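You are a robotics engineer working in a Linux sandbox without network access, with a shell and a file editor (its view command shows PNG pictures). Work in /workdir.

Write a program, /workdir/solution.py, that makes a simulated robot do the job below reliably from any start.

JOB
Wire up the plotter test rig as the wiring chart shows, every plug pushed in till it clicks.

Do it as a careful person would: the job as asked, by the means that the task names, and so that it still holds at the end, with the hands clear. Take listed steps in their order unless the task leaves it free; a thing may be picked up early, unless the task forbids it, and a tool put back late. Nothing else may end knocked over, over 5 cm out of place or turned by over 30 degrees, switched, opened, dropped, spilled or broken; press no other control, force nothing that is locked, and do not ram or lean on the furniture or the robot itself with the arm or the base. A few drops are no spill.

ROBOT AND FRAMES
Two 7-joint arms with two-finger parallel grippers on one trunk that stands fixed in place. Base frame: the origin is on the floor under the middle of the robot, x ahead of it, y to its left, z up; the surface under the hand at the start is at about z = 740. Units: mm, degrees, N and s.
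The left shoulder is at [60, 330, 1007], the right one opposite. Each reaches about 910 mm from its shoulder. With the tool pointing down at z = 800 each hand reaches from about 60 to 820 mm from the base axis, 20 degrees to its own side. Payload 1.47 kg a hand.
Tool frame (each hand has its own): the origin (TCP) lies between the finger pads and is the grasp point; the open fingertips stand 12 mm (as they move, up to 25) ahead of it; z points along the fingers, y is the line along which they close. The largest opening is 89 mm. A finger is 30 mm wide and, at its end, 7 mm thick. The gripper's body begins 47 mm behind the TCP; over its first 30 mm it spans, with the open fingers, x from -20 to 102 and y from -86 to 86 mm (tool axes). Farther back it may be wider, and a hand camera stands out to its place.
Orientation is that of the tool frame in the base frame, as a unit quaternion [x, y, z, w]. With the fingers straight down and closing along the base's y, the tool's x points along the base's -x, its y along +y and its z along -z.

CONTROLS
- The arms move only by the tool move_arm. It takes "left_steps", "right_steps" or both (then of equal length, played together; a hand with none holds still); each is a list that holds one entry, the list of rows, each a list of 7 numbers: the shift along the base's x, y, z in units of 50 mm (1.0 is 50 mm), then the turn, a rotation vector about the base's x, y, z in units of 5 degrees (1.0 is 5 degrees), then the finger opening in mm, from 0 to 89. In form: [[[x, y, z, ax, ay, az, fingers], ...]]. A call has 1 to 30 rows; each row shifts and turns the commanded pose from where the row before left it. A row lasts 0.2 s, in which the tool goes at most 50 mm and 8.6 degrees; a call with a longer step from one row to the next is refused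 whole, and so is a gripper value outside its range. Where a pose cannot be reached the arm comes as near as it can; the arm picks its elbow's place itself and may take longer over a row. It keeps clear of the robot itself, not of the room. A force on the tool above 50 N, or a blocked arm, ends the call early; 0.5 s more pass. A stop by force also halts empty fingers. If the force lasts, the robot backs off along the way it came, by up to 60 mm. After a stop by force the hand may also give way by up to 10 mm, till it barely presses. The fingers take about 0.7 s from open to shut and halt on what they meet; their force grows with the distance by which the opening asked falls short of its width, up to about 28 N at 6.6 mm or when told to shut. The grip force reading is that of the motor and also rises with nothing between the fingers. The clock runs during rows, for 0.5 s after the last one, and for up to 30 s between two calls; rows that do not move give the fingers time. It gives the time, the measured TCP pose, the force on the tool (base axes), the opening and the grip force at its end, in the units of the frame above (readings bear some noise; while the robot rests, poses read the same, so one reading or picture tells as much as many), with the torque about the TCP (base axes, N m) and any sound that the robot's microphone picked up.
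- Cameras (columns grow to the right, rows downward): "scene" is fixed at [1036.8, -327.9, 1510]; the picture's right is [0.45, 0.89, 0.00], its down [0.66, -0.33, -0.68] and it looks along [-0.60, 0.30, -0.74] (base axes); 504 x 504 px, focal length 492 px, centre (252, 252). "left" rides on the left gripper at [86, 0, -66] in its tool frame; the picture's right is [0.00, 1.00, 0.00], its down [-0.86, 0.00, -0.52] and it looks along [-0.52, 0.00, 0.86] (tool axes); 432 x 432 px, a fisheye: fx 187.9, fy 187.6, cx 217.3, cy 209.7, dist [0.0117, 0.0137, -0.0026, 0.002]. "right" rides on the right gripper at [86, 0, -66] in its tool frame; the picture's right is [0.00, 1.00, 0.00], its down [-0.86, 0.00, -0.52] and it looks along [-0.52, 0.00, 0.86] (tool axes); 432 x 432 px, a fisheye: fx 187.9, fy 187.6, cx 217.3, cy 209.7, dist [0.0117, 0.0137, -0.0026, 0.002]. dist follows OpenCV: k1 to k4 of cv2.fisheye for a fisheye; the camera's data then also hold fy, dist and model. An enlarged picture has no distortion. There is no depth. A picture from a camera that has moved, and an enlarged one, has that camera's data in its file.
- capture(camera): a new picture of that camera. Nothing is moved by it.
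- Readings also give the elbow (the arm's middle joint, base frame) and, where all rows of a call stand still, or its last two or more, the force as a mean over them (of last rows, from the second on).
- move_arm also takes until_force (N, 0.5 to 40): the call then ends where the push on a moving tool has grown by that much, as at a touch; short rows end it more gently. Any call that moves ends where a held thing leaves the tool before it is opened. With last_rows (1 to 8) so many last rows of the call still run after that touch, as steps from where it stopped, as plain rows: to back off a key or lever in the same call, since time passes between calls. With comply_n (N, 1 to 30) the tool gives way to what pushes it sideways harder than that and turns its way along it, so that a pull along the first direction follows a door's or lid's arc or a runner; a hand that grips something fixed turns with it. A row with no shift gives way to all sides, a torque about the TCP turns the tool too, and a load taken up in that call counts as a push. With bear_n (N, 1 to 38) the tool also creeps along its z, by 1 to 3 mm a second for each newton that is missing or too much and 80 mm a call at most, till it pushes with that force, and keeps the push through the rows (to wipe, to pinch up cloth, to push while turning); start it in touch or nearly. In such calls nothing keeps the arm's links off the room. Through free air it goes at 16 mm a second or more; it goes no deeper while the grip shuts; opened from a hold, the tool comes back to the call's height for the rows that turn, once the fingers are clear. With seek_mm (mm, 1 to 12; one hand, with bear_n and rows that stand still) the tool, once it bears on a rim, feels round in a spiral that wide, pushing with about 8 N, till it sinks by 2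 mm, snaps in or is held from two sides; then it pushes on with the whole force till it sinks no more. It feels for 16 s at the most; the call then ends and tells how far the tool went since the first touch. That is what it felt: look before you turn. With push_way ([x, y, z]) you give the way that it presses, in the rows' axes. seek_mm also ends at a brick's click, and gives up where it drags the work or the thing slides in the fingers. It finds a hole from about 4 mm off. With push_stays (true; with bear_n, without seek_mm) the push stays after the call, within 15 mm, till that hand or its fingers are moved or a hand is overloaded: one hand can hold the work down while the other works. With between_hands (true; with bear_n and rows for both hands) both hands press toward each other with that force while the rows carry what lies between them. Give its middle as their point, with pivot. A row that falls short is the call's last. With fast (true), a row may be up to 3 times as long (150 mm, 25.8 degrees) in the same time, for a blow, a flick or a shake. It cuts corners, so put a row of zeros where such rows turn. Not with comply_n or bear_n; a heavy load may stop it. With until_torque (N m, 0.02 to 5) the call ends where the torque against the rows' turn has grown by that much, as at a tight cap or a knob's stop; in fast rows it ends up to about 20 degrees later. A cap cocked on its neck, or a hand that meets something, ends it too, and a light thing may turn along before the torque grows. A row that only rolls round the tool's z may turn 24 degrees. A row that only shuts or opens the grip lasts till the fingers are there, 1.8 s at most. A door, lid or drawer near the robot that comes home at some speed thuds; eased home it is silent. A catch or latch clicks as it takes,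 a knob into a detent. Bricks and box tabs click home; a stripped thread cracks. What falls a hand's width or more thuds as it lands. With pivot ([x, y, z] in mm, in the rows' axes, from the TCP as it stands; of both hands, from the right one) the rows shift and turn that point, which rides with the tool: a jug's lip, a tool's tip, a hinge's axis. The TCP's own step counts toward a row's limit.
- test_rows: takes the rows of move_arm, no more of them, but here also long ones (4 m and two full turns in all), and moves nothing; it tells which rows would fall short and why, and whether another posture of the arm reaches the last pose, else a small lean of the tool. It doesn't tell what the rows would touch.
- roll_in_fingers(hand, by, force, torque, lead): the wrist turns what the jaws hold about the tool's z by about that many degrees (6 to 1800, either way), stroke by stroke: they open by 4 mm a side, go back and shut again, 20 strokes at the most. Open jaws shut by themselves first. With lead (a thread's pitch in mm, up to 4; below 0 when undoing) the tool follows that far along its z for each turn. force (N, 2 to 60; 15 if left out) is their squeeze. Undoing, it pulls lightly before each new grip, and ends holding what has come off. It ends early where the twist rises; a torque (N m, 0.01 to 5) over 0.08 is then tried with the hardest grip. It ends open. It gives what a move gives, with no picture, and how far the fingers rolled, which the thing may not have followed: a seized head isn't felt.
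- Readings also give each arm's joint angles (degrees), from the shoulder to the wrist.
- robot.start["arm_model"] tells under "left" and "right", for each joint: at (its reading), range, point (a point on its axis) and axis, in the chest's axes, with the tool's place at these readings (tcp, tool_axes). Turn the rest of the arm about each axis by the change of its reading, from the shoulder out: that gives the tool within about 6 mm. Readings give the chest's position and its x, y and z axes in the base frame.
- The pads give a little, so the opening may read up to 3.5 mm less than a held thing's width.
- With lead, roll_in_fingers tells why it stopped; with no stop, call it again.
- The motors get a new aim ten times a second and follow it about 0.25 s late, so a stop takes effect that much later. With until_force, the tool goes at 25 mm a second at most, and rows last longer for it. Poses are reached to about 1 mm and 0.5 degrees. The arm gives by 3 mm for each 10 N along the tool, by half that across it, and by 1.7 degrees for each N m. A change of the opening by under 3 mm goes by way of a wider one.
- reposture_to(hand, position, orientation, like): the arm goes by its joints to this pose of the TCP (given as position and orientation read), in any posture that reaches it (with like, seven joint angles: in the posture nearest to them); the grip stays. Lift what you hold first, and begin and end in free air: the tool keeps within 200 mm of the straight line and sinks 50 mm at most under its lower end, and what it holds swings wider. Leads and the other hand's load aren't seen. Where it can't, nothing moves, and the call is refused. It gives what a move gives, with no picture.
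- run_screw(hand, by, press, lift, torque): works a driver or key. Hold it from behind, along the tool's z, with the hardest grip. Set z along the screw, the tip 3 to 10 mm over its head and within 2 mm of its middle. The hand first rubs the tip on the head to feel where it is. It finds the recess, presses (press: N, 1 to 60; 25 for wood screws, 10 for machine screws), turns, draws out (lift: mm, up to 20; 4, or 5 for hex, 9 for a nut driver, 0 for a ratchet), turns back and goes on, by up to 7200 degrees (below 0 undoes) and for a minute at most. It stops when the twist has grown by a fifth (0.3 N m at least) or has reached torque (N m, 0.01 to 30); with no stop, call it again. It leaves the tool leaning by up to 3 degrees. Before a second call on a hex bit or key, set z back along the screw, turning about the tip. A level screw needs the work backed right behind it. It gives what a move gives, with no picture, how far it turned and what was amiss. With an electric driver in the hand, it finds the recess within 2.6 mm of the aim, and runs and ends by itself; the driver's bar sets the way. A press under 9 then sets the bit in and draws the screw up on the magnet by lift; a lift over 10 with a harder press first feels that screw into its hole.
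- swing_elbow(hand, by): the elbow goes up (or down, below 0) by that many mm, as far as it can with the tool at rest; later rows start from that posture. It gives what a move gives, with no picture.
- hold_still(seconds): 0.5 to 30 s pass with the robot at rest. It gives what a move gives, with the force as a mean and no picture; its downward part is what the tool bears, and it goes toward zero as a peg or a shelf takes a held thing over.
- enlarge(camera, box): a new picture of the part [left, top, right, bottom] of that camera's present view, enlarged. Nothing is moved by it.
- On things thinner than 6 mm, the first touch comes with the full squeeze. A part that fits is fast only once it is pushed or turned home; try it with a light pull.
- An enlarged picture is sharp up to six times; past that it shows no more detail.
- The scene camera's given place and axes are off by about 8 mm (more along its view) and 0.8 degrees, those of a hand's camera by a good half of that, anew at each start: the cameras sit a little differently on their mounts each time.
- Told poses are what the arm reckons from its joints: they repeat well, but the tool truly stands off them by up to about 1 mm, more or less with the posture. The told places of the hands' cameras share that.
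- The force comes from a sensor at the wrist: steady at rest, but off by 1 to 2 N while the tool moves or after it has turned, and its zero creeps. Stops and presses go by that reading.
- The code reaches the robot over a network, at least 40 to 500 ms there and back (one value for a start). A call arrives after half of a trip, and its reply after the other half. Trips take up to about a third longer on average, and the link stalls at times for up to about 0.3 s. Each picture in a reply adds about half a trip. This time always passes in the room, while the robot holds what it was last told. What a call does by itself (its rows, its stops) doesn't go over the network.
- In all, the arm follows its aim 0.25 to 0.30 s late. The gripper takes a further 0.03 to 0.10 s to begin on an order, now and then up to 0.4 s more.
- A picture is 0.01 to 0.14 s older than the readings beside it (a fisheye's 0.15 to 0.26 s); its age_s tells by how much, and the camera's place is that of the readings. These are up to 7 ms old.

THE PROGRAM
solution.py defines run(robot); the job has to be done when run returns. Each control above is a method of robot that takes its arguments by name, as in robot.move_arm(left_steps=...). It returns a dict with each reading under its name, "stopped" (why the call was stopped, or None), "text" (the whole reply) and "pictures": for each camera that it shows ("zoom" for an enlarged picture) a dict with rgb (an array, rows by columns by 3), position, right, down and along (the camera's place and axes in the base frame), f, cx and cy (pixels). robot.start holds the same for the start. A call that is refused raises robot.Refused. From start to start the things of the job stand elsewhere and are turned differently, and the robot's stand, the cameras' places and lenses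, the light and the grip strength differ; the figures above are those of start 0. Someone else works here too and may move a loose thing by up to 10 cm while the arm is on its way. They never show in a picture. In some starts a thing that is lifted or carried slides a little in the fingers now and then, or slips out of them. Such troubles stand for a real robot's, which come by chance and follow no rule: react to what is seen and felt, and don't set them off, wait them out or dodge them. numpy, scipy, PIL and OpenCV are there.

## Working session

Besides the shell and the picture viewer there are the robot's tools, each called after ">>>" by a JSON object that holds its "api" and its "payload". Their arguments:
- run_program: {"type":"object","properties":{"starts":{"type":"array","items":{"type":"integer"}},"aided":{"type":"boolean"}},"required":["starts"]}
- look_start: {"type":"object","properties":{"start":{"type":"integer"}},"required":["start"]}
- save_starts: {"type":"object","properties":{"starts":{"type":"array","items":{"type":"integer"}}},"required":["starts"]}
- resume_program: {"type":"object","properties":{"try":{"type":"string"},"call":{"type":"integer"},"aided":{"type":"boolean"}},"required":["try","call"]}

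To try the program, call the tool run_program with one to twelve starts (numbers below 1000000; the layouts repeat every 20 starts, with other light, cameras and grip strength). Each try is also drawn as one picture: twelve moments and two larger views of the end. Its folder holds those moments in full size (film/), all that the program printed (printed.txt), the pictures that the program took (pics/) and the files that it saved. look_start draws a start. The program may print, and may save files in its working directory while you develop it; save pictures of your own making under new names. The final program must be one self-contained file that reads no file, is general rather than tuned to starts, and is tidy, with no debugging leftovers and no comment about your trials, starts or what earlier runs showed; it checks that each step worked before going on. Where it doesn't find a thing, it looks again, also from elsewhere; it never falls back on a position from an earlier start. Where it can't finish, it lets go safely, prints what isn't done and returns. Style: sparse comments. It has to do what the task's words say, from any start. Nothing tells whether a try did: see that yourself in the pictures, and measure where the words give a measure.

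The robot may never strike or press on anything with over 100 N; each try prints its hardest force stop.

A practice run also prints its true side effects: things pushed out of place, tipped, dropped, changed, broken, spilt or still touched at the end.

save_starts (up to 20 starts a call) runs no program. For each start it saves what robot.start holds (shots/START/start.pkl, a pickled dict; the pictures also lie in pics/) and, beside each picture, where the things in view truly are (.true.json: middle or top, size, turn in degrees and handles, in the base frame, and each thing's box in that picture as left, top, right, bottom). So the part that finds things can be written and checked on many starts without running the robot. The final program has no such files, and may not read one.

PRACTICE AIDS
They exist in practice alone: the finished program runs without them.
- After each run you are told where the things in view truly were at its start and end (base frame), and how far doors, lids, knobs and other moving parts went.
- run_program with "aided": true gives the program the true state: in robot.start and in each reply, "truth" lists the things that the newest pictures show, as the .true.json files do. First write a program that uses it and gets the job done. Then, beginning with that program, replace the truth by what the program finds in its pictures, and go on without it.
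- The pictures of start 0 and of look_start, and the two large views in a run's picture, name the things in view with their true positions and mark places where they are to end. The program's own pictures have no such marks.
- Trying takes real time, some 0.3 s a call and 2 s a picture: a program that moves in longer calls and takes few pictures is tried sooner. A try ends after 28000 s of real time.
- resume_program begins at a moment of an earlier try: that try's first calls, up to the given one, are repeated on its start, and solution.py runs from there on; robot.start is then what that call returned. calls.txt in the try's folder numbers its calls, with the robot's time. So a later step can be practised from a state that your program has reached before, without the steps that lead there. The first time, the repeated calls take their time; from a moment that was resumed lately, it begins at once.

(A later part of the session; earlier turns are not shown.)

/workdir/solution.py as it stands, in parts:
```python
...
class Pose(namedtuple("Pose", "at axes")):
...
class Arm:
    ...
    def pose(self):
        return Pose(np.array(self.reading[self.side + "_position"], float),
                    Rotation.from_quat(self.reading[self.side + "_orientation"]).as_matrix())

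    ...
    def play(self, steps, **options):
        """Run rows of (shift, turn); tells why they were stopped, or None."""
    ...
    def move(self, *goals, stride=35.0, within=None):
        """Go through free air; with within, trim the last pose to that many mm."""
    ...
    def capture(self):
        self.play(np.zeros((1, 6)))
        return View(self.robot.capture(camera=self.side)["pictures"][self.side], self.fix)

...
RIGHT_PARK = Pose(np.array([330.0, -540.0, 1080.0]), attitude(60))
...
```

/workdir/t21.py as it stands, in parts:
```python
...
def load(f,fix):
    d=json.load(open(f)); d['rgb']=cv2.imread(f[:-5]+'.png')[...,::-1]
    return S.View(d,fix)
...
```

>>> {"api": "run_program", "payload": {"starts": [320,322,321,323,325,327,311,312,313,315], "aided": true}}

```text
start 320: the program ran to its end; ended at 472 s after 225 calls; force stops 0; side effects: none; picture: runs/053_start320/film.png
truly, at the start (base frame, mm): yellow lead middle [631.0, -58.0, 743.0]; yellow plug middle [556.0, 48.0, 746.0], turned 20.0 degrees; yellow plug middle [618.0, 71.0, 746.0], turned 20.0 degrees; blue lead middle [438.0, -178.0, 742.0]; blue plug middle [396.0, -56.0, 746.0], turned 5.0 degrees; blue plug middle [462.0, -51.0, 746.0], turned 5.0 degrees; red lead middle [753.0, -175.0, 743.0]; red plug middle [729.0, -47.0, 746.0], turned -4.0 degrees; red plug middle [795.0, -52.0, 746.0], turned -4.0 degrees; green lead middle [424.0, -61.0, 744.0]; green plug middle [431.0, 69.0, 746.0], turned -22.0 degrees; green plug middle [492.0, 44.0, 746.0], turned -22.0 degrees; wiring chart middle [547.0, 295.0, 873.0], turned 1.0 degrees
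truly, at the end (base frame, mm): yellow lead middle [447.0, -72.0, 748.0]; yellow plug middle [317.0, -94.0, 746.0], turned 78.0 degrees; yellow plug middle [331.0, -8.0, 746.0], turned 85.0 degrees; blue lead middle [438.0, -183.0, 742.0]; blue plug middle [406.0, -65.0, 746.0], turned 4.0 degrees; blue plug middle [460.0, -50.0, 746.0], turned 0.0 degrees; red lead middle [497.0, -124.0, 746.0]; red plug middle [419.0, -46.0, 746.0], turned 25.0 degrees; red plug middle [369.0, -139.0, 747.0], turned 104.0 degrees; green lead middle [556.0, -129.0, 752.0]; green plug middle [406.0, -101.0, 753.0], turned 79.0 degrees; green plug middle [482.0, -94.0, 749.0], turned -24.0 degrees; wiring chart middle [547.0, 295.0, 873.0], turned 1.0 degrees; hand granulator crank middle [700.0, 577.0, 988.0], turned to 0.0 degrees (shut 0.0, open 360.0)
truly, parts that move: hand granulator crank turns from 0 (shut) to 360 (open) degrees: 0 at the start, 0 to 0 on the way, 0 at the end
seated [] t 385

start 322: the program ran to its end; ended at 344 s after 191 calls; force stops 0; side effects: none; picture: runs/053_start322/film.png
truly, at the start (base frame, mm): yellow lead middle [548.0, -58.0, 743.0]; yellow plug middle [576.0, 69.0, 746.0], turned -26.0 degrees; yellow plug middle [634.0, 38.0, 746.0], turned -26.0 degrees; blue lead middle [357.0, -50.0, 743.0]; blue plug middle [334.0, 77.0, 746.0], turned -4.0 degrees; blue plug middle [399.0, 72.0, 746.0], turned -4.0 degrees; red lead middle [708.0, -98.0, 743.0]; red plug middle [693.0, 31.0, 746.0], turned -8.0 degrees; red plug middle [759.0, 21.0, 746.0], turned -8.0 degrees; green lead middle [507.0, -61.0, 745.0]; green plug middle [458.0, 52.0, 746.0], turned 9.0 degrees; green plug middle [514.0, 72.0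, 747.0], turned 9.0 degrees; wiring chart middle [506.0, 297.0, 873.0], turned 0.0 degrees
truly, at the end (base frame, mm): yellow lead middle [453.0, -59.0, 747.0]; yellow plug middle [350.0, -100.0, 746.0], turned 103.0 degrees; yellow plug middle [315.0, -72.0, 747.0], turned 89.0 degrees; blue lead middle [380.0, -50.0, 743.0]; blue plug middle [336.0, 77.0, 746.0], turned 10.0 degrees; blue plug middle [402.0, 72.0, 746.0], turned 12.0 degrees; red lead middle [495.0, 3.0, 759.0]; red plug middle [451.0, -58.0, 746.0], turned 19.0 degrees; red plug middle [382.0, -53.0, 746.0], turned 123.0 degrees; green lead middle [507.0, -62.0, 743.0]; green plug middle [457.0, 52.0, 746.0], turned 4.0 degrees; green plug middle [509.0, 69.0, 746.0], turned 8.0 degrees; wiring chart middle [506.0, 297.0, 873.0], turned 0.0 degrees
green the fingers closed to 1 mm, not 4
seated [] t 217

start 321: the program ran to its end; ended at 413 s after 227 calls; force stops 0; side effects: none; picture: runs/053_start321/film.png
truly, at the start (base frame, mm): yellow lead middle [554.0, -69.0, 743.0]; yellow plug middle [552.0, 61.0, 746.0], turned -13.0 degrees; yellow plug middle [616.0, 46.0, 746.0], turned -13.0 degrees; blue lead middle [292.0, -105.0, 744.0]; blue plug middle [262.0, 21.0, 746.0], turned -1.0 degrees; blue plug middle [327.0, 20.0, 746.0], turned -2.0 degrees; red lead middle [748.0, -53.0, 743.0]; red plug middle [671.0, 51.0, 746.0], turned 22.0 degrees; red plug middle [732.0, 76.0, 746.0], turned 22.0 degrees; green lead middle [369.0, -87.0, 743.0]; green plug middle [393.0, 40.0, 746.0], turned -26.0 degrees; green plug middle [453.0, 12.0, 746.0], turned -26.0 degrees; wiring chart middle [474.0, 294.0, 873.0], turned -1.0 degrees
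truly, at the end (base frame, mm): yellow lead middle [440.0, -83.0, 750.0]; yellow plug middle [321.0, -119.0, 747.0], turned 84.0 degrees; yellow plug middle [311.0, -64.0, 748.0], turned 96.0 degrees; blue lead middle [305.0, -108.0, 744.0]; blue plug middle [259.0, 20.0, 746.0], turned 0.0 degrees; blue plug middle [365.0, 13.0, 746.0], turned -5.0 degrees; red lead middle [467.0, -55.0, 750.0]; red plug middle [407.0, -99.0, 752.0], turned 76.0 degrees; red plug middle [328.0, -81.0, 748.0], turned 112.0 degrees; green lead middle [487.0, -82.0, 745.0]; green plug middle [427.0, -82.0, 746.0], turned 11.0 degrees; green plug middle [339.0, -46.0, 748.0], turned 87.0 degrees; wiring chart middle [474.0, 294.0, 873.0], turned -1.0 degrees
seated [] t 336

start 323: the program ran to its end; ended at 406 s after 224 calls; force stops 0; side effects: none; picture: runs/053_start323/film.png
truly, at the start (base frame, mm): yellow lead middle [567.0, -76.0, 743.0]; yellow plug middle [547.0, 52.0, 746.0], turned -6.0 degrees; yellow plug middle [613.0, 45.0, 746.0], turned -6.0 degrees; blue lead middle [353.0, -108.0, 743.0]; blue plug middle [334.0, 20.0, 746.0], turned -6.0 degrees; blue plug middle [399.0, 13.0, 746.0], turned -6.0 degrees; red lead middle [730.0, -55.0, 743.0]; red plug middle [679.0, 64.0, 746.0], turned 9.0 degrees; red plug middle [744.0, 74.0, 746.0], turned 9.0 degrees; green lead middle [456.0, -48.0, 743.0]; green plug middle [404.0, 76.0, 746.0], turned -3.0 degrees; green plug middle [470.0, 72.0, 746.0], turned -3.0 degrees; wiring chart middle [527.0, 291.0, 873.0], turned -1.0 degrees; contour slice middle [987.0, -119.0, 745.0], turned 0.0 degrees
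truly, at the end (base frame, mm): yellow lead middle [453.0, -71.0, 751.0]; yellow plug middle [325.0, -101.0, 751.0], turned 80.0 degrees; yellow plug middle [334.0, -16.0, 750.0], turned 88.0 degrees; blue lead middle [360.0, -105.0, 743.0]; blue plug middle [357.0, 20.0, 746.0], turned -10.0 degrees; blue plug middle [394.0, 17.0, 746.0], turned 1.0 degrees; red lead middle [498.0, -95.0, 745.0]; red plug middle [375.0, -15.0, 747.0], turned 58.0 degrees; red plug middle [413.0, -87.0, 746.0], turned 98.0 degrees; green lead middle [465.0, -152.0, 746.0]; green plug middle [426.0, -103.0, 747.0], turned -57.0 degrees; green plug middle [378.0, -55.0, 747.0], turned 67.0 degrees; wiring chart middle [527.0, 291.0, 873.0], turned -1.0 degrees
seated [] t 406

start 325: the program ran to its end; ended at 397 s after 193 calls; force stops 0; side effects: none; picture: runs/053_start325/film.png
truly, at the start (base frame, mm): yellow lead middle [690.0, -86.0, 743.0]; yellow plug middle [665.0, 41.0, 746.0], turned -4.0 degrees; yellow plug middle [730.0, 37.0, 746.0], turned -4.0 degrees; blue lead middle [291.0, -48.0, 742.0]; blue plug middle [314.0, 80.0, 746.0], turned -25.0 degrees; blue plug middle [374.0, 52.0, 746.0], turned -25.0 degrees; red lead middle [832.0, -87.0, 743.0]; red plug middle [812.0, 41.0, 746.0], turned -6.0 degrees; red plug middle [877.0, 35.0, 746.0], turned -6.0 degrees; green lead middle [465.0, -109.0, 743.0]; green plug middle [485.0, 19.0, 746.0], turned -24.0 degrees; green plug middle [546.0, -7.0, 746.0], turned -24.0 degrees; wiring chart middle [636.0, 289.0, 873.0], turned 1.0 degrees
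truly, at the end (base frame, mm): yellow lead middle [559.0, -42.0, 752.0]; yellow plug middle [508.0, -93.0, 750.0], turned 3.0 degrees; yellow plug middle [424.0, -71.0, 746.0], turned 101.0 degrees; blue lead middle [286.0, -45.0, 742.0]; blue plug middle [314.0, 80.0, 746.0], turned -24.0 degrees; blue plug middle [373.0, 53.0, 746.0], turned -33.0 degrees; red lead middle [394.0, 58.0, 769.0]; red plug middle [409.0, -35.0, 746.0], turned -149.0 degrees; red plug middle [452.0, -36.0, 746.0], turned -133.0 degrees; green lead middle [498.0, -58.0, 744.0]; green plug middle [375.0, -115.0, 746.0], turned 94.0 degrees; green plug middle [372.0, -21.0, 748.0], turned 94.0 degrees
red the right arm did not get there (stopped in row 7 (right hand): the held thing left the tool; the commanded pose is now the measured one)
seated [] t 248

start 327: the program ran to its end; ended at 454 s after 229 calls; force stops 0; side effects: none; picture: runs/053_start327/film.png
truly, at the start (base frame, mm): yellow lead middle [724.0, -92.0, 743.0]; yellow plug middle [643.0, 9.0, 746.0], turned 24.0 degrees; yellow plug middle [704.0, 36.0, 746.0], turned 24.0 degrees; blue lead middle [427.0, -97.0, 743.0]; blue plug middle [357.0, 12.0, 746.0], turned 18.0 degrees; blue plug middle [420.0, 32.0, 746.0], turned 18.0 degrees; red lead middle [826.0, -36.0, 743.0]; red plug middle [794.0, 89.0, 746.0], turned -1.0 degrees; red plug middle [860.0, 89.0, 746.0], turned -1.0 degrees; green lead middle [535.0, -149.0, 743.0]; green plug middle [507.0, -23.0, 746.0], turned -2.0 degrees; green plug middle [573.0, -25.0, 746.0], turned -2.0 degrees; wiring chart middle [611.0, 296.0, 873.0], turned 0.0 degrees
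truly, at the end (base frame, mm): yellow lead middle [488.0, -57.0, 753.0]; yellow plug middle [360.0, -74.0, 747.0], turned 97.0 degrees; yellow plug middle [370.0, -57.0, 747.0], turned 97.0 degrees; blue lead middle [439.0, -95.0, 743.0]; blue plug middle [366.0, 12.0, 746.0], turned 24.0 degrees; blue plug middle [421.0, 32.0, 746.0], turned 25.0 degrees; red lead middle [604.0, -109.0, 746.0]; red plug middle [494.0, -104.0, 750.0], turned 79.0 degrees; red plug middle [475.0, -129.0, 747.0], turned 101.0 degrees; green lead middle [581.0, -87.0, 752.0]; green plug middle [448.0, -83.0, 747.0], turned 77.0 degrees; green plug middle [551.0, -35.0, 746.0], turned 126.0 degrees; wiring chart middle [611.0, 296.0, 873.0], turned 0.0 degrees
seated [] t 371

start 311: the program ran to its end; ended at 448 s after 231 calls; force stops 0; side effects: none; picture: runs/053_start311/film.png
truly, at the start (base frame, mm): yellow lead middle [589.0, -196.0, 743.0]; yellow plug middle [593.0, -76.0, 746.0], turned -20.0 degrees; yellow plug middle [661.0, -78.0, 746.0], turned -22.0 degrees; blue lead middle [393.0, -141.0, 743.0]; blue plug middle [333.0, -25.0, 746.0], turned 13.0 degrees; blue plug middle [398.0, -11.0, 746.0], turned 12.0 degrees; red lead middle [725.0, -111.0, 743.0]; red plug middle [659.0, 7.0, 746.0], turned 2.0 degrees; red plug middle [725.0, 9.0, 746.0], turned 2.0 degrees; green lead middle [499.0, -167.0, 744.0]; green plug middle [467.0, -33.0, 746.0], turned 1.0 degrees; green plug middle [533.0, -50.0, 746.0], turned 2.0 degrees; wiring chart middle [537.0, 240.0, 873.0], turned 0.0 degrees; contour slice middle [987.0, -169.0, 745.0], turned 0.0 degrees; contour slice middle [943.0, -84.0, 745.0], turned 180.0 degrees
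truly, at the end (base frame, mm): yellow lead middle [542.0, -94.0, 750.0]; yellow plug middle [464.0, -121.0, 750.0], turned 28.0 degrees; yellow plug middle [405.0, -108.0, 746.0], turned 104.0 degrees; blue lead middle [401.0, -139.0, 743.0]; blue plug middle [336.0, -25.0, 746.0], turned 11.0 degrees; blue plug middle [405.0, -10.0, 746.0], turned 20.0 degrees; red lead middle [511.0, -135.0, 747.0]; red plug middle [372.0, -141.0, 746.0], turned -77.0 degrees; red plug middle [421.0, -120.0, 750.0], turned 18.0 degrees; green lead middle [450.0, -112.0, 747.0]; green plug middle [329.0, -164.0, 746.0], turned 94.0 degrees; green plug middle [323.0, -71.0, 747.0], turned 89.0 degrees; wiring chart middle [537.0, 240.0, 873.0], turned 0.0 degrees
seated [] t 303

start 312: the program ran to its end; ended at 434 s after 227 calls; force stops 0; side effects: none; picture: runs/053_start312/film.png
truly, at the start (base frame, mm): yellow lead middle [730.0, -47.0, 743.0]; yellow plug middle [672.0, 56.0, 746.0], turned 30.0 degrees; yellow plug middle [729.0, 89.0, 746.0], turned 30.0 degrees; blue lead middle [386.0, -67.0, 743.0]; blue plug middle [380.0, 62.0, 746.0], turned -12.0 degrees; blue plug middle [445.0, 49.0, 746.0], turned -12.0 degrees; red lead middle [809.0, -136.0, 743.0]; red plug middle [784.0, -9.0, 746.0], turned -3.0 degrees; red plug middle [850.0, -13.0, 746.0], turned -3.0 degrees; green lead middle [538.0, -125.0, 743.0]; green plug middle [510.0, 1.0, 746.0], turned -2.0 degrees; green plug middle [576.0, -1.0, 746.0], turned -2.0 degrees; wiring chart middle [566.0, 287.0, 873.0], turned 0.0 degrees
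truly, at the end (base frame, mm): yellow lead middle [578.0, -98.0, 748.0]; yellow plug middle [432.0, -108.0, 753.0], turned 108.0 degrees; yellow plug middle [516.0, -56.0, 748.0], turned 136.0 degrees; blue lead middle [394.0, -68.0, 743.0]; blue plug middle [380.0, 63.0, 746.0], turned -10.0 degrees; blue plug middle [447.0, 48.0, 746.0], turned -2.0 degrees; red lead middle [477.0, -115.0, 745.0]; red plug middle [358.0, -92.0, 746.0], turned -96.0 degrees; red plug middle [377.0, -46.0, 746.0], turned -127.0 degrees; green lead middle [556.0, -31.0, 745.0]; green plug middle [492.0, -81.0, 749.0], turned -84.0 degrees; green plug middle [428.0, -44.0, 747.0], turned 102.0 degrees; wiring chart middle [566.0, 287.0, 873.0], turned 0.0 degrees
seated [] t 286

start 313: the program ran to its end; ended at 446 s after 229 calls; force stops 0; side effects: none; picture: runs/053_start313/film.png
truly, at the start (base frame, mm): yellow lead middle [672.0, -90.0, 743.0]; yellow plug middle [626.0, 31.0, 746.0], turned 6.0 degrees; yellow plug middle [692.0, 38.0, 746.0], turned 6.0 degrees; blue lead middle [421.0, -82.0, 743.0]; blue plug middle [391.0, 43.0, 746.0], turned -1.0 degrees; blue plug middle [457.0, 42.0, 746.0], turned -1.0 degrees; red lead middle [846.0, -99.0, 743.0]; red plug middle [794.0, 19.0, 746.0], turned 9.0 degrees; red plug middle [859.0, 30.0, 746.0], turned 9.0 degrees; green lead middle [555.0, -129.0, 743.0]; green plug middle [486.0, -19.0, 746.0], turned 17.0 degrees; green plug middle [549.0, 0.0, 746.0], turned 17.0 degrees; wiring chart middle [595.0, 292.0, 873.0], turned 0.0 degrees
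truly, at the end (base frame, mm): yellow lead middle [559.0, -83.0, 747.0]; yellow plug middle [426.0, -79.0, 747.0], turned 85.0 degrees; yellow plug middle [453.0, -38.0, 748.0], turned 103.0 degrees; blue lead middle [445.0, -81.0, 743.0]; blue plug middle [395.0, 44.0, 746.0], turned 12.0 degrees; blue plug middle [468.0, 43.0, 746.0], turned 5.0 degrees; red lead middle [568.0, -163.0, 746.0]; red plug middle [470.0, -118.0, 746.0], turned -110.0 degrees; red plug middle [468.0, -68.0, 747.0], turned -130.0 degrees; green lead middle [503.0, -73.0, 747.0]; green plug middle [377.0, -111.0, 748.0], turned 86.0 degrees; green plug middle [380.0, -29.0, 747.0], turned 94.0 degrees; wiring chart middle [595.0, 292.0, 873.0], turned 0.0 degrees
seated [] t 308

start 315: the program ran to its end; ended at 418 s after 226 calls; force stops 0; side effects: none; picture: runs/053_start315/film.png
truly, at the start (base frame, mm): yellow lead middle [603.0, -88.0, 743.0]; yellow plug middle [585.0, 40.0, 746.0], turned -7.0 degrees; yellow plug middle [651.0, 32.0, 746.0], turned -7.0 degrees; blue lead middle [367.0, -185.0, 742.0]; blue plug middle [318.0, -65.0, 746.0], turned 7.0 degrees; blue plug middle [384.0, -57.0, 746.0], turned 7.0 degrees; red lead middle [704.0, -164.0, 743.0]; red plug middle [700.0, -35.0, 746.0], turned -13.0 degrees; red plug middle [764.0, -49.0, 746.0], turned -13.0 degrees; green lead middle [393.0, -66.0, 744.0]; green plug middle [363.0, 59.0, 746.0], turned 1.0 degrees; green plug middle [429.0, 60.0, 746.0], turned 0.0 degrees; wiring chart middle [467.0, 301.0, 873.0], turned 1.0 degrees
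truly, at the end (base frame, mm): yellow lead middle [446.0, -74.0, 751.0]; yellow plug middle [313.0, -118.0, 747.0], turned 87.0 degrees; yellow plug middle [332.0, -6.0, 746.0], turned 87.0 degrees; blue lead middle [373.0, -188.0, 742.0]; blue plug middle [320.0, -65.0, 747.0], turned 11.0 degrees; blue plug middle [407.0, -61.0, 746.0], turned 5.0 degrees; red lead middle [417.0, -158.0, 745.0]; red plug middle [291.0, -68.0, 748.0], turned 51.0 degrees; red plug middle [422.0, -35.0, 746.0], turned 21.0 degrees; green lead middle [517.0, -50.0, 751.0]; green plug middle [455.0, -81.0, 749.0], turned -12.0 degrees; green plug middle [379.0, -34.0, 749.0], turned 91.0 degrees; wiring chart middle [467.0, 301.0, 873.0], turned 1.0 degrees
seated [] t 345
```

```bash
cd /workdir && cp old/final_048.py solution.py && cat > t24.py <<'E'
import glob,json,sys,numpy as np
R=[]
for f in sorted(glob.glob(f'runs/{sys.argv[1]}_start*/lay.json')):
    for r in json.load(open(f)):
        r['run']=f[5:17]; R.append(r)
print(len(R))
last=None
for r in R:
    P=np.array(r['lay']['plugs']); 
    if len(P)<2: print(r['run'],r['colour'],r['name'],'plugs',len(P)); continue
    col=np.array(r['col']); rel=P[:,:2]-col[:2]
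    H=np.array(r['hang']['plugs'])
    key=(r['run'],r['colour'])
    if key!=last:
        print(r['run'][-3:],r['colour'],r['arm'][0],'a',round(r['a']),'h',round(r['h']),'tilt',round(r['tilt']),'hang',(H[:,:3]-col).round().astype(int).tolist() if len(H) else None)
    last=key
    print('    ',r['name'],r['share'],rel.round().astype(int).tolist(),'yaw',P[:,3].astype(int).tolist(),'z',P[:,2].astype(int).tolist(),'top',int(r['lay']['lead'][0][0]) if r['lay']['lead'] else None)
E
python3 t24.py 053
```

```text
143
311 red r a 44 h 289 tilt -20 hang [[-56, -21, -290], [-3, 20, -200]]
     line 0 [[4, -29], [60, 16]] yaw [96, 78] z [747, 747] top 753
     arc 0 [[88, -27], [178, 8]] yaw [-68, 105] z [746, 750] top 753
     mild 0 [[54, -34], [147, 10]] yaw [-75, 90] z [750, 750] top 754
     line 0.5 [[36, -13], [85, 5]] yaw [-82, 87] z [746, 750] top 759
     mild 0.5 [[66, -30], [136, -1]] yaw [-70, 31] z [750, 753] top 753
     mild 1.0 [[76, -23], [132, -6]] yaw [-74, 67] z [746, 755] top 753
311 green r a -17 h 240 tilt 0 hang [[1, -45, -220], [0, 46, -229]]
     line 0 [[19, -47], [12, 44]] yaw [82, 102] z [747, 747] top 753
     arc 0 [[72, -51], [66, 37]] yaw [65, 116] z [747, 747] top 755
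     mild 0 [[29, -48], [19, 40]] yaw [79, 101] z [746, 747] top 754
311 yellow r a -79 h 327 tilt 30 hang [[0, -23, -166], [8, 42, -314]]
     line 0 [[104, -49], [7, 22]] yaw [98, 100] z [750, 747] top 756
     arc 0 [[214, -94], [92, 53]] yaw [95, -58] z [747, 748] top 783
     mild 0 [[185, -25], [46, 43]] yaw [23, 86] z [751, 757] top 761
     line 0.5 [[112, -28], [59, 26]] yaw [63, 98] z [752, 747] top 756
     mild 0.5 [[164, -10], [73, 24]] yaw [28, 96] z [750, 747] top 755
     mild 1.0 [[160, -5], [100, 8]] yaw [27, 104] z [750, 746] top 755
312 red r a 3 h 241 tilt -10 hang [[-6, -28, -239], [-6, 14, -252]]
     line 0 [[-1, -23], [4, 8]] yaw [89, 95] z [747, 747] top 752
     arc 0 [[28, -11], [37, 8]] yaw [89, 103] z [747, 747] top 752
     mild 0 [[7, -17], [14, 14]] yaw [93, 91] z [746, 747] top 751
312 green l a -63 h 289 tilt 0 hang [[4, -58, -165], [7, -5, -295]]
     line 0 [[99, -78], [33, -9]] yaw [104, 144] z [747, 750] top 751
     arc 0 [[250, -59], [72, 26]] yaw [135, 86] z [746, 749] top 773
     mild 0 [[186, -64], [32, 38]] yaw [168, 82] z [748, 747] top 757
     line 0.5 [[109, -63], [27, 49]] yaw [88, 92] z [755, 747] top 779
     mild 0.5 [[132, -50], [57, 25]] yaw [71, 94] z [748, 746] top 756
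     mild 1.0 [[144, -15], [74, 23]] yaw [-5, 101] z [750, 748] top 759
312 yellow r a 46 h 326 tilt -20 hang [[3, -46, -314], [3, 21, -164]]
     line 0 [[22, -43], [155, 27]] yaw [101, 142] z [747, 750] top 753
     arc 0 [[91, -45], [186, 53]] yaw [100, 116] z [752, 750] top 755
     mild 0 [[49, -43], [170, 21]] yaw [100, 137] z [748, 749] top 753
     line 0.5 [[38, -40], [156, 22]] yaw [99, 155] z [751, 749] top 755
     mild 0.5 [[66, -42], [163, 16]] yaw [108, 139] z [752, 749] top 755
     mild 1.0 [[76, -41], [160, 10]] yaw [108, 141] z [753, 749] top 758
313 red r a -80 h 327 tilt 40 hang [[0, -20, -168], [-3, 45, -311]]
     line 0 [[113, -30], [14, 32]] yaw [71, 89] z [751, 747] top 761
     arc 0 [[161, -39], [98, 53]] yaw [-129, 42] z [749, 752] top 792
     mild 0 [[148, -43], [58, 41]] yaw [85, 80] z [749, 751] top 777
     line 0.5 [[97, -14], [57, 34]] yaw [171, 124] z [748, 749] top 784
     mild 0.5 [[151, -18], [92, 34]] yaw [-178, -1] z [749, 749] top 782
     mild 1.0 [[139, -8], [105, 6]] yaw [-150, -36] z [749, 748] top 781
313 green r a 3 h 244 tilt 0 hang [[2, -43, -231], [-3, 40, -233]]
     line 0 [[11, -42], [16, 36]] yaw [87, 95] z [747, 747] top 759
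     arc 0 [[61, -48], [63, 32]] yaw [72, 115] z [750, 747] top 760
     mild 0 [[27, -45], [28, 35]] yaw [77, 102] z [748, 747] top 761
313 yellow r a 66 h 291 tilt 0 hang [[-19, -30, -292], [-3, 56, -167]]
     line 0 [[2, -22], [99, 81]] yaw [100, 76] z [747, 748] top 759
     arc 0 [[75, -22], [144, 108]] yaw [88, 65] z [747, 746] top 750
     mild 0 [[35, -25], [139, 72]] yaw [84, 111] z [749, 749] top 757
     line 0.5 [[16, -10], [85, 56]] yaw [82, 105] z [746, 748] top 756
     mild 0.5 [[66, -22], [132, 64]] yaw [84, 124] z [746, 750] top 750
     mild 1.0 [[70, -13], [96, 29]] yaw [85, 100] z [747, 747] top 750
315 red r a 80 h 326 tilt 0 hang [[-4, -35, -327], [1, 52, -138]]
     line 0 [[-1, -31], [144, 97]] yaw [84, 56] z [748, 746] top 751
     arc 0 [[74, -40], [229, 129]] yaw [-172, -67] z [748, 749] top 782
     mild 0 [[41, -30], [185, 109]] yaw [86, 45] z [750, 746] top 750
     line 0.5 [[47, -15], [108, 58]] yaw [74, 69] z [750, 749] top 750
     mild 0.5 [[68, -21], [145, 69]] yaw [86, 63] z [748, 747] top 750
     mild 1.0 [[73, -5], [133, 43]] yaw [80, 70] z [749, 747] top 752
315 green l a -73 h 290 tilt 0 hang [[2, -55, -167], [-3, 28, -297]]
     line 0 [[94, -71], [-15, 34]] yaw [103, 92] z [751, 746] top 751
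     arc 0 [[234, -57], [45, 8]] yaw [110, 105] z [746, 748] top 771
     mild 0 [[186, -61], [31, 29]] yaw [176, 88] z [748, 748] top 764
     line 0.5 [[122, -60], [9, 32]] yaw [45, 94] z [748, 750] top 755
     mild 0.5 [[175, -39], [56, 19]] yaw [72, 91] z [756, 748] top 793
     mild 1.0 [[149, -13], [72, 21]] yaw [99, 95] z [749, 749] top 760
315 yellow r a 14 h 242 tilt 0 hang [[6, -38, -246], [4, 47, -220]]
     line 0 [[3, -50], [19, 56]] yaw [81, 91] z [747, 746] top 749
     arc 0 [[44, -24], [55, 60]] yaw [66, 100] z [747, 746] top 749
     mild 0 [[13, -48], [33, 59]] yaw [84, 98] z [749, 746] top 753
320 red r a -79 h 290 tilt 0 hang [[0, -51, -168], [-8, 25, -304]]
     line 0 [[97, -68], [-9, -51]] yaw [100, 122] z [754, 747] top 755
     arc 0 [[169, -85], [112, 33]] yaw [-169, -103] z [750, 749] top 756
     mild 0 [[166, -68], [34, 7]] yaw [59, 76] z [747, 748] top 757
     line 0.5 [[76, -42], [28, 2]] yaw [88, 92] z [748, 748] top 755
     mild 0.5 [[115, -39], [55, 19]] yaw [64, 101] z [750, 749] top 752
     mild 1.0 [[113, 15], [70, -6]] yaw [41, 99] z [749, 754] top 759
320 green r a 47 h 298 tilt -50 hang [[3, -45, -268], [1, 3, -200]]
     line 0 [[14, -35], [64, 1]] yaw [76, 73] z [747, 751] top 775
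     arc 0 [[118, -48], [173, -25]] yaw [92, -124] z [751, 752] top 781
     mild 0 [[80, -40], [127, -26]] yaw [86, -27] z [749, 753] top 774
     line 0.5 [[35, -28], [87, -44]] yaw [86, 56] z [748, 752] top 768
     mild 0.5 [[81, -22], [151, -41]] yaw [86, 38] z [750, 757] top 770
     mild 1.0 [[100, -34], [173, -30]] yaw [79, -20] z [754, 751] top 768
320 yellow r a 19 h 242 tilt 0 hang [[-3, -36, -247], [8, 48, -217]]
     line 0 [[-7, -44], [21, 56]] yaw [90, 89] z [746, 746] top 755
     arc 0 [[42, -31], [52, 60]] yaw [69, 94] z [747, 746] top 756
     mild 0 [[12, -28], [32, 56]] yaw [75, 96] z [746, 746] top 755
321 red r a -78 h 290 tilt 0 hang [[1, -47, -170], [3, 25, -301]]
     line 0 [[89, -59], [-26, 0]] yaw [98, 107] z [747, 747] top 755
     arc 0 [[226, -52], [62, 16]] yaw [103, 85] z [746, 747] top 775
     mild 0 [[173, -61], [18, 23]] yaw [168, 93] z [748, 751] top 762
     line 0.5 [[119, -40], [8, 20]] yaw [94, 92] z [752, 748] top 771
     mild 0.5 [[130, -53], [52, 18]] yaw [119, 103] z [748, 751] top 753
     mild 1.0 [[149, -11], [67, 8]] yaw [98, 90] z [748, 747] top 754
321 green l a -72 h 327 tilt -20 hang [[1, -30, -161], [-15, 16, -338]]
     line 0 [[113, -68], [-26, 1]] yaw [107, 89] z [747, 749] top 754
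     arc 0 [[196, -52], [37, 12]] yaw [51, 110] z [747, 749] top 753
     mild 0 [[188, -33], [25, 12]] yaw [38, 101] z [746, 748] top 752
     line 0.5 [[107, -18], [10, 23]] yaw [63, 94] z [754, 748] top 762
     mild 0.5 [[174, -19], [44, 32]] yaw [26, 96] z [746, 749] top 753
     mild 1.0 [[164, 3], [58, 12]] yaw [21, 97] z [746, 756] top 759
321 yellow r a 10 h 248 tilt -20 hang [[3, -48, -231], [3, -1, -258]]
     line 0 [[3, -53], [-11, -3]] yaw [94, 94] z [748, 748] top 760
     arc 0 [[64, -54], [69, 7]] yaw [66, 107] z [746, 752] top 756
     mild 0 [[18, -52], [10, 2]] yaw [80, 92] z [747, 748] top 756
322 red r a -79 h 290 tilt 0 hang [[1, -52, -167], [-9, 26, -304]]
     line 0 [[101, -80], [-7, 4]] yaw [104, 103] z [747, 747] top 750
     arc 0 [[262, -63], [56, 0]] yaw [128, 109] z [749, 747] top 773
     mild 0 [[208, -57], [34, 30]] yaw [19, 86] z [750, 746] top 755
     line 0.5 [[118, -62], [18, 19]] yaw [52, 101] z [750, 750] top 752
     mild 0.5 [[172, -61], [53, 33]] yaw [37, 93] z [752, 749] top 756
     mild 1.0 [[149, -2], [73, 5]] yaw [-4, 97] z [751, 746] top 767
322 yellow r a -48 h 264 tilt -20 hang [[2, -53, -189], [2, -3, -301]]
     line 0 [[65, -74], [-25, -41]] yaw [102, 100] z [747, 747] top 756
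     arc 0 [[102, -95], [29, -8]] yaw [109, 85] z [746, 749] top 762
     mild 0 [[80, -52], [-11, -17]] yaw [71, 87] z [747, 747] top 757
     line 0.5 [[48, -54], [-19, -31]] yaw [104, 99] z [747, 746] top 755
     mild 0.5 [[59, -54], [-4, -13]] yaw [84, 92] z [747, 746] top 754
     mild 1.0 [[45, -36], [11, -8]] yaw [99, 89] z [749, 747] top 754
323 red l a 80 h 326 tilt -30 hang [[-5, -3, -366], [5, 64, -122]]
     line 0 [[-4, 26], [145, 100]] yaw [73, 43] z [747, 749] top 755
     arc 0 [[35, -4], [197, 114]] yaw [93, 27] z [747, 747] top 754
     mild 0 [[15, 8], [187, 107]] yaw [75, 36] z [750, 747] top 755
     line 0.5 [[12, 4], [107, 44]] yaw [67, 71] z [750, 749] top 755
     mild 0.5 [[37, -8], [182, 102]] yaw [89, 22] z [746, 750] top 754
     mild 1.0 [[56, 9], [135, 33]] yaw [80, 61] z [747, 750] top 754
323 green l a -79 h 292 tilt -20 hang [[4, -28, -194], [-24, 6, -302]]
     line 0 [[69, -42], [3, 6]] yaw [80, 62] z [749, 747] top 755
     arc 0 [[122, -83], [74, 10]] yaw [86, 70] z [747, 749] top 755
     mild 0 [[142, -84], [27, 22]] yaw [65, 72] z [748, 752] top 767
     line 0.5 [[78, -16], [9, 23]] yaw [49, 80] z [749, 747] top 759
     mild 0.5 [[139, -14], [49, 23]] yaw [7, 87] z [748, 748] top 753
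     mild 1.0 [[132, -24], [73, 7]] yaw [17, 85] z [749, 747] top 755
323 yellow l a 14 h 242 tilt 0 hang [[4, -35, -248], [2, 47, -220]]
     line 0 [[-3, -35], [18, 58]] yaw [84, 94] z [747, 749] top 756
     arc 0 [[40, -28], [50, 64]] yaw [72, 92] z [748, 759] top 760
     mild 0 [[18, -35], [27, 50]] yaw [72, 93] z [751, 750] top 757
325 red r a -76 h 327 tilt 40 hang [[0, -13, -170], [-9, 47, -306]]
     line 0 [[98, -35], [27, 37]] yaw [101, 79] z [747, 747] top 775
     arc 0 [[208, 56], [99, 55]] yaw [148, 92] z [746, 750] top 783
325 green r a -14 h 242 tilt 0 hang [[1, -44, -223], [3, 39, -238]]
     line 0 [[16, -52], [0, 45]] yaw [90, 97] z [746, 749] top 753
     arc 0 [[47, -47], [39, 59]] yaw [82, 97] z [746, 755] top 752
     mild 0 [[25, -47], [15, 43]] yaw [82, 101] z [746, 748] top 751
325 yellow r a -65 h 289 tilt 0 hang [[0, -49, -171], [12, 28, -292]]
     line 0 [[89, -65], [4, 7]] yaw [100, 77] z [746, 746] top 750
     arc 0 [[248, -48], [27, 11]] yaw [118, 102] z [746, 750] top 776
     mild 0 [[180, -65], [26, 14]] yaw [-143, 84] z [749, 748] top 760
     line 0.5 [[100, -27], [8, 11]] yaw [89, 97] z [755, 749] top 785
     mild 0.5 [[160, -37], [38, 9]] yaw [72, 89] z [757, 748] top 795
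     mild 1.0 [[152, -27], [68, -6]] yaw [-78, 101] z [748, 746] top 755
327 red r a 42 h 283 tilt -50 hang [[5, -48, -265], [-1, -3, -217]]
     line 0 [[26, -48], [45, -4]] yaw [75, 87] z [750, 747] top 771
     arc 0 [[100, -46], [117, -17]] yaw [82, 32] z [747, 747] top 770
     mild 0 [[64, -47], [69, -29]] yaw [89, 76] z [747, 747] top 766
     line 0.5 [[54, -30], [51, -53]] yaw [91, 94] z [747, 751] top 763
     mild 0.5 [[84, -34], [81, -64]] yaw [90, 86] z [747, 747] top 765
     mild 1.0 [[103, -22], [98, -67]] yaw [91, 75] z [747, 747] top 763
327 green l a 80 h 326 tilt 0 hang [[-1, -29, -330], [10, 54, -136]]
     line 0 [[-24, 15], [145, 103]] yaw [77, 51] z [746, 746] top 756
     arc 0 [[69, -20], [280, 58]] yaw [89, 49] z [747, 748] top 760
     mild 0 [[33, -26], [214, 56]] yaw [86, 147] z [749, 748] top 760
     line 0.5 [[36, -46], [142, 44]] yaw [159, 135] z [751, 750] top 758
     mild 0.5 [[53, -32], [232, 39]] yaw [77, 79] z [751, 746] top 765
     mild 1.0 [[84, -11], [206, 27]] yaw [88, 131] z [746, 746] top 762
327 yellow r a 5 h 240 tilt -10 hang [[1, -29, -243], [-4, 8, -251]]
     line 0 [[-3, -24], [0, 1]] yaw [84, 95] z [747, 747] top 756
     arc 0 [[29, -16], [41, 6]] yaw [113, 102] z [750, 747] top 752
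     mild 0 [[4, -6], [15, 10]] yaw [99, 94] z [746, 747] top 760
```

```bash
cd /workdir && cat > e13.py <<'E'

def run(robot):
    st = dict(robot.start); st["pictures"] = {"right": robot.capture(camera="right")["pictures"]["right"]}
    robot.start = st
    arm = Arm(robot, "right", RIGHT_PARK); arm.opening = 0.0
    axes = arm.pose.axes
    colour, h, z0 = ("red", 273, 762.4) if arm.pose.at[2] < 900 else ("green", 257, 762.4)
    P = lambda x, z: Pose(np.array([320.0 + x, -50.0, z0 + z]), axes)
    def truth():
        return sorted((np.array(t["centre"]) - [320, -50, 0]).astype(int).tolist() + [int(t["yaw"])] for t in robot.capture(camera="scene")["truth"] if t["name"] == colour + " plug")
    run_ = min(0.85 * h, 230)
    ways = {"old": [(0, h + 10), (run_, 35)], "early": [(-35, h + 60), (run_, 35)], "flat": [(-35, h + 60), (20, h + 5), (run_ + 15, 35)]}
    for k in range(4):
        for name, way in ways.items():
            arm.move(P(150, h + 60), P(way[0][0], h + 60), stride=18)
            arm.play(np.zeros((10, 6)))
            if k == 0 and name == "old": print("hang", truth())
            arm.move(*[P(*w) for w in way], P(way[-1][0], 10), stride=15)
            print(name, truth())
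E
cat src/*.py e13.py > solution.py
```

```text
(no output)
```

>>> {"api": "resume_program", "payload": {"try": "049_start320", "call": 236, "aided": true}}

```text
start 320: the program ran to its end; ended at 561 s after 54 calls; force stops 0; side effects: rig red lead is still touched; picture: runs/054_start320/film.png
truly, at the start (base frame, mm): yellow lead middle [631.0, -58.0, 743.0]; yellow plug middle [556.0, 48.0, 746.0], turned 20.0 degrees; yellow plug middle [618.0, 71.0, 746.0], turned 20.0 degrees; blue lead middle [438.0, -178.0, 742.0]; blue plug middle [396.0, -56.0, 746.0], turned 5.0 degrees; blue plug middle [462.0, -51.0, 746.0], turned 5.0 degrees; red lead middle [753.0, -175.0, 743.0]; red plug middle [729.0, -47.0, 746.0], turned -4.0 degrees; red plug middle [795.0, -52.0, 746.0], turned -4.0 degrees; green lead middle [424.0, -61.0, 744.0]; green plug middle [431.0, 69.0, 746.0], turned -22.0 degrees; green plug middle [492.0, 44.0, 746.0], turned -22.0 degrees; wiring chart middle [547.0, 295.0, 873.0], turned 1.0 degrees
truly, at the end (base frame, mm): yellow lead middle [631.0, -58.0, 743.0]; yellow plug middle [556.0, 48.0, 746.0], turned 20.0 degrees; yellow plug middle [618.0, 71.0, 746.0], turned 20.0 degrees; blue lead middle [652.0, -9.0, 759.0]; blue plug middle [525.0, 101.0, 779.0], turned 1.0 degrees; blue plug middle [780.0, 101.0, 778.0], turned -1.0 degrees; red lead middle [474.0, -69.0, 744.0]; red plug middle [411.0, -102.0, 747.0], turned 84.0 degrees; red plug middle [309.0, -81.0, 746.0], turned 83.0 degrees; green lead middle [646.0, -21.0, 759.0]; green plug middle [605.0, 101.0, 779.0], turned 0.0 degrees; green plug middle [690.0, 101.0, 778.0], turned -1.0 degrees; wiring chart middle [547.0,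 295.0, 873.0], turned 1.0 degrees; contour slice middle [943.0, -34.0, 745.0], turned 180.0 degrees; summit slice middle [943.0, 32.0, 747.0], turned -180.0 degrees; contour slice middle [946.0, 109.0, 745.0], turned -180.0 degrees
truly, parts that move: hand granulator crank turns from 0 (shut) to 360 (open) degrees: 0 at the start, 0 to 0 on the way, 0 at the end
hang [[1, -39, 905, 86], [10, 2, 797, 101]]
old [[-5, -38, 746, 65], [73, -51, 746, 90]]
early [[75, -70, 746, 100]]
flat [[91, -69, 746, 100]]
old [[-13, -56, 746, 81], [70, -45, 746, 91]]
early [[112, -14, 750, 18]]
flat [[92, -59, 746, 87]]
old [[73, -44, 746, 84]]
early [[75, -57, 746, 88]]
flat [[92, -55, 746, 86]]
old [[74, -46, 746, 87]]
early [[75, -56, 747, 88]]
flat [[91, -52, 747, 84]]
```

>>> {"api": "resume_program", "payload": {"try": "049_start322", "call": 139, "aided": true}}

```text
start 322: the program ran to its end; ended at 345 s after 50 calls; force stops 0; side effects: rig green lead is still touched; picture: runs/055_start322/film.png
truly, at the start (base frame, mm): yellow lead middle [548.0, -58.0, 743.0]; yellow plug middle [576.0, 69.0, 746.0], turned -26.0 degrees; yellow plug middle [634.0, 38.0, 746.0], turned -26.0 degrees; blue lead middle [357.0, -50.0, 743.0]; blue plug middle [334.0, 77.0, 746.0], turned -4.0 degrees; blue plug middle [399.0, 72.0, 746.0], turned -4.0 degrees; red lead middle [708.0, -98.0, 743.0]; red plug middle [693.0, 31.0, 746.0], turned -8.0 degrees; red plug middle [759.0, 21.0, 746.0], turned -8.0 degrees; green lead middle [507.0, -61.0, 745.0]; green plug middle [458.0, 52.0, 746.0], turned 9.0 degrees; green plug middle [514.0, 72.0, 747.0], turned 9.0 degrees; wiring chart middle [506.0, 297.0, 873.0], turned 0.0 degrees
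truly, at the end (base frame, mm): yellow lead middle [550.0, -58.0, 743.0]; yellow plug middle [577.0, 71.0, 746.0], turned -27.0 degrees; yellow plug middle [634.0, 38.0, 746.0], turned -26.0 degrees; blue lead middle [651.0, -9.0, 759.0]; blue plug middle [525.0, 101.0, 778.0], turned -1.0 degrees; blue plug middle [779.0, 101.0, 778.0], turned -2.0 degrees; red lead middle [708.0, -98.0, 743.0]; red plug middle [693.0, 31.0, 746.0], turned -8.0 degrees; red plug middle [759.0, 21.0, 746.0], turned -8.0 degrees; green lead middle [462.0, -67.0, 747.0]; green plug middle [370.0, -115.0, 749.0], turned 106.0 degrees; green plug middle [315.0, -86.0, 746.0], turned 96.0 degrees; wiring chart middle [506.0, 297.0, 873.0], turned 0.0 degrees; hand granulator crank middle [700.0, 577.0, 988.0], turned to 0.0 degrees (shut 0.0, open 360.0); contour slice middle [946.0, 109.0, 745.0], turned -180.0 degrees; contour slice middle [987.0, -119.0, 745.0], turned 0.0 degrees
truly, parts that move: hand granulator crank turns from 0 (shut) to 360 (open) degrees: 0 at the start, 0 to 0 on the way, 0 at the end
hang [[-1, -55, 879, 92], [3, -5, 791, 89]]
old [[-6, -83, 749, 118], [39, -63, 746, 93]]
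early [[-20, -49, 746, 103], [33, -67, 750, 108]]
flat [[-6, -34, 746, 99], [53, -77, 749, 112]]
old [[-19, -45, 746, 101], [33, -64, 749, 106]]
early [[-21, -50, 746, 87], [30, -39, 746, 94]]
flat [[-5, -52, 746, 93], [47, -37, 746, 95]]
old [[-11, -80, 746, 104], [32, -55, 746, 101]]
early [[-20, -54, 746, 88], [31, -43, 747, 95]]
flat [[-4, -50, 746, 92], [46, -36, 746, 94]]
old [[-16, -60, 746, 90], [31, -48, 747, 96]]
early [[-19, -51, 746, 87], [30, -42, 747, 94]]
flat [[-5, -36, 746, 96], [50, -65, 749, 106]]
```

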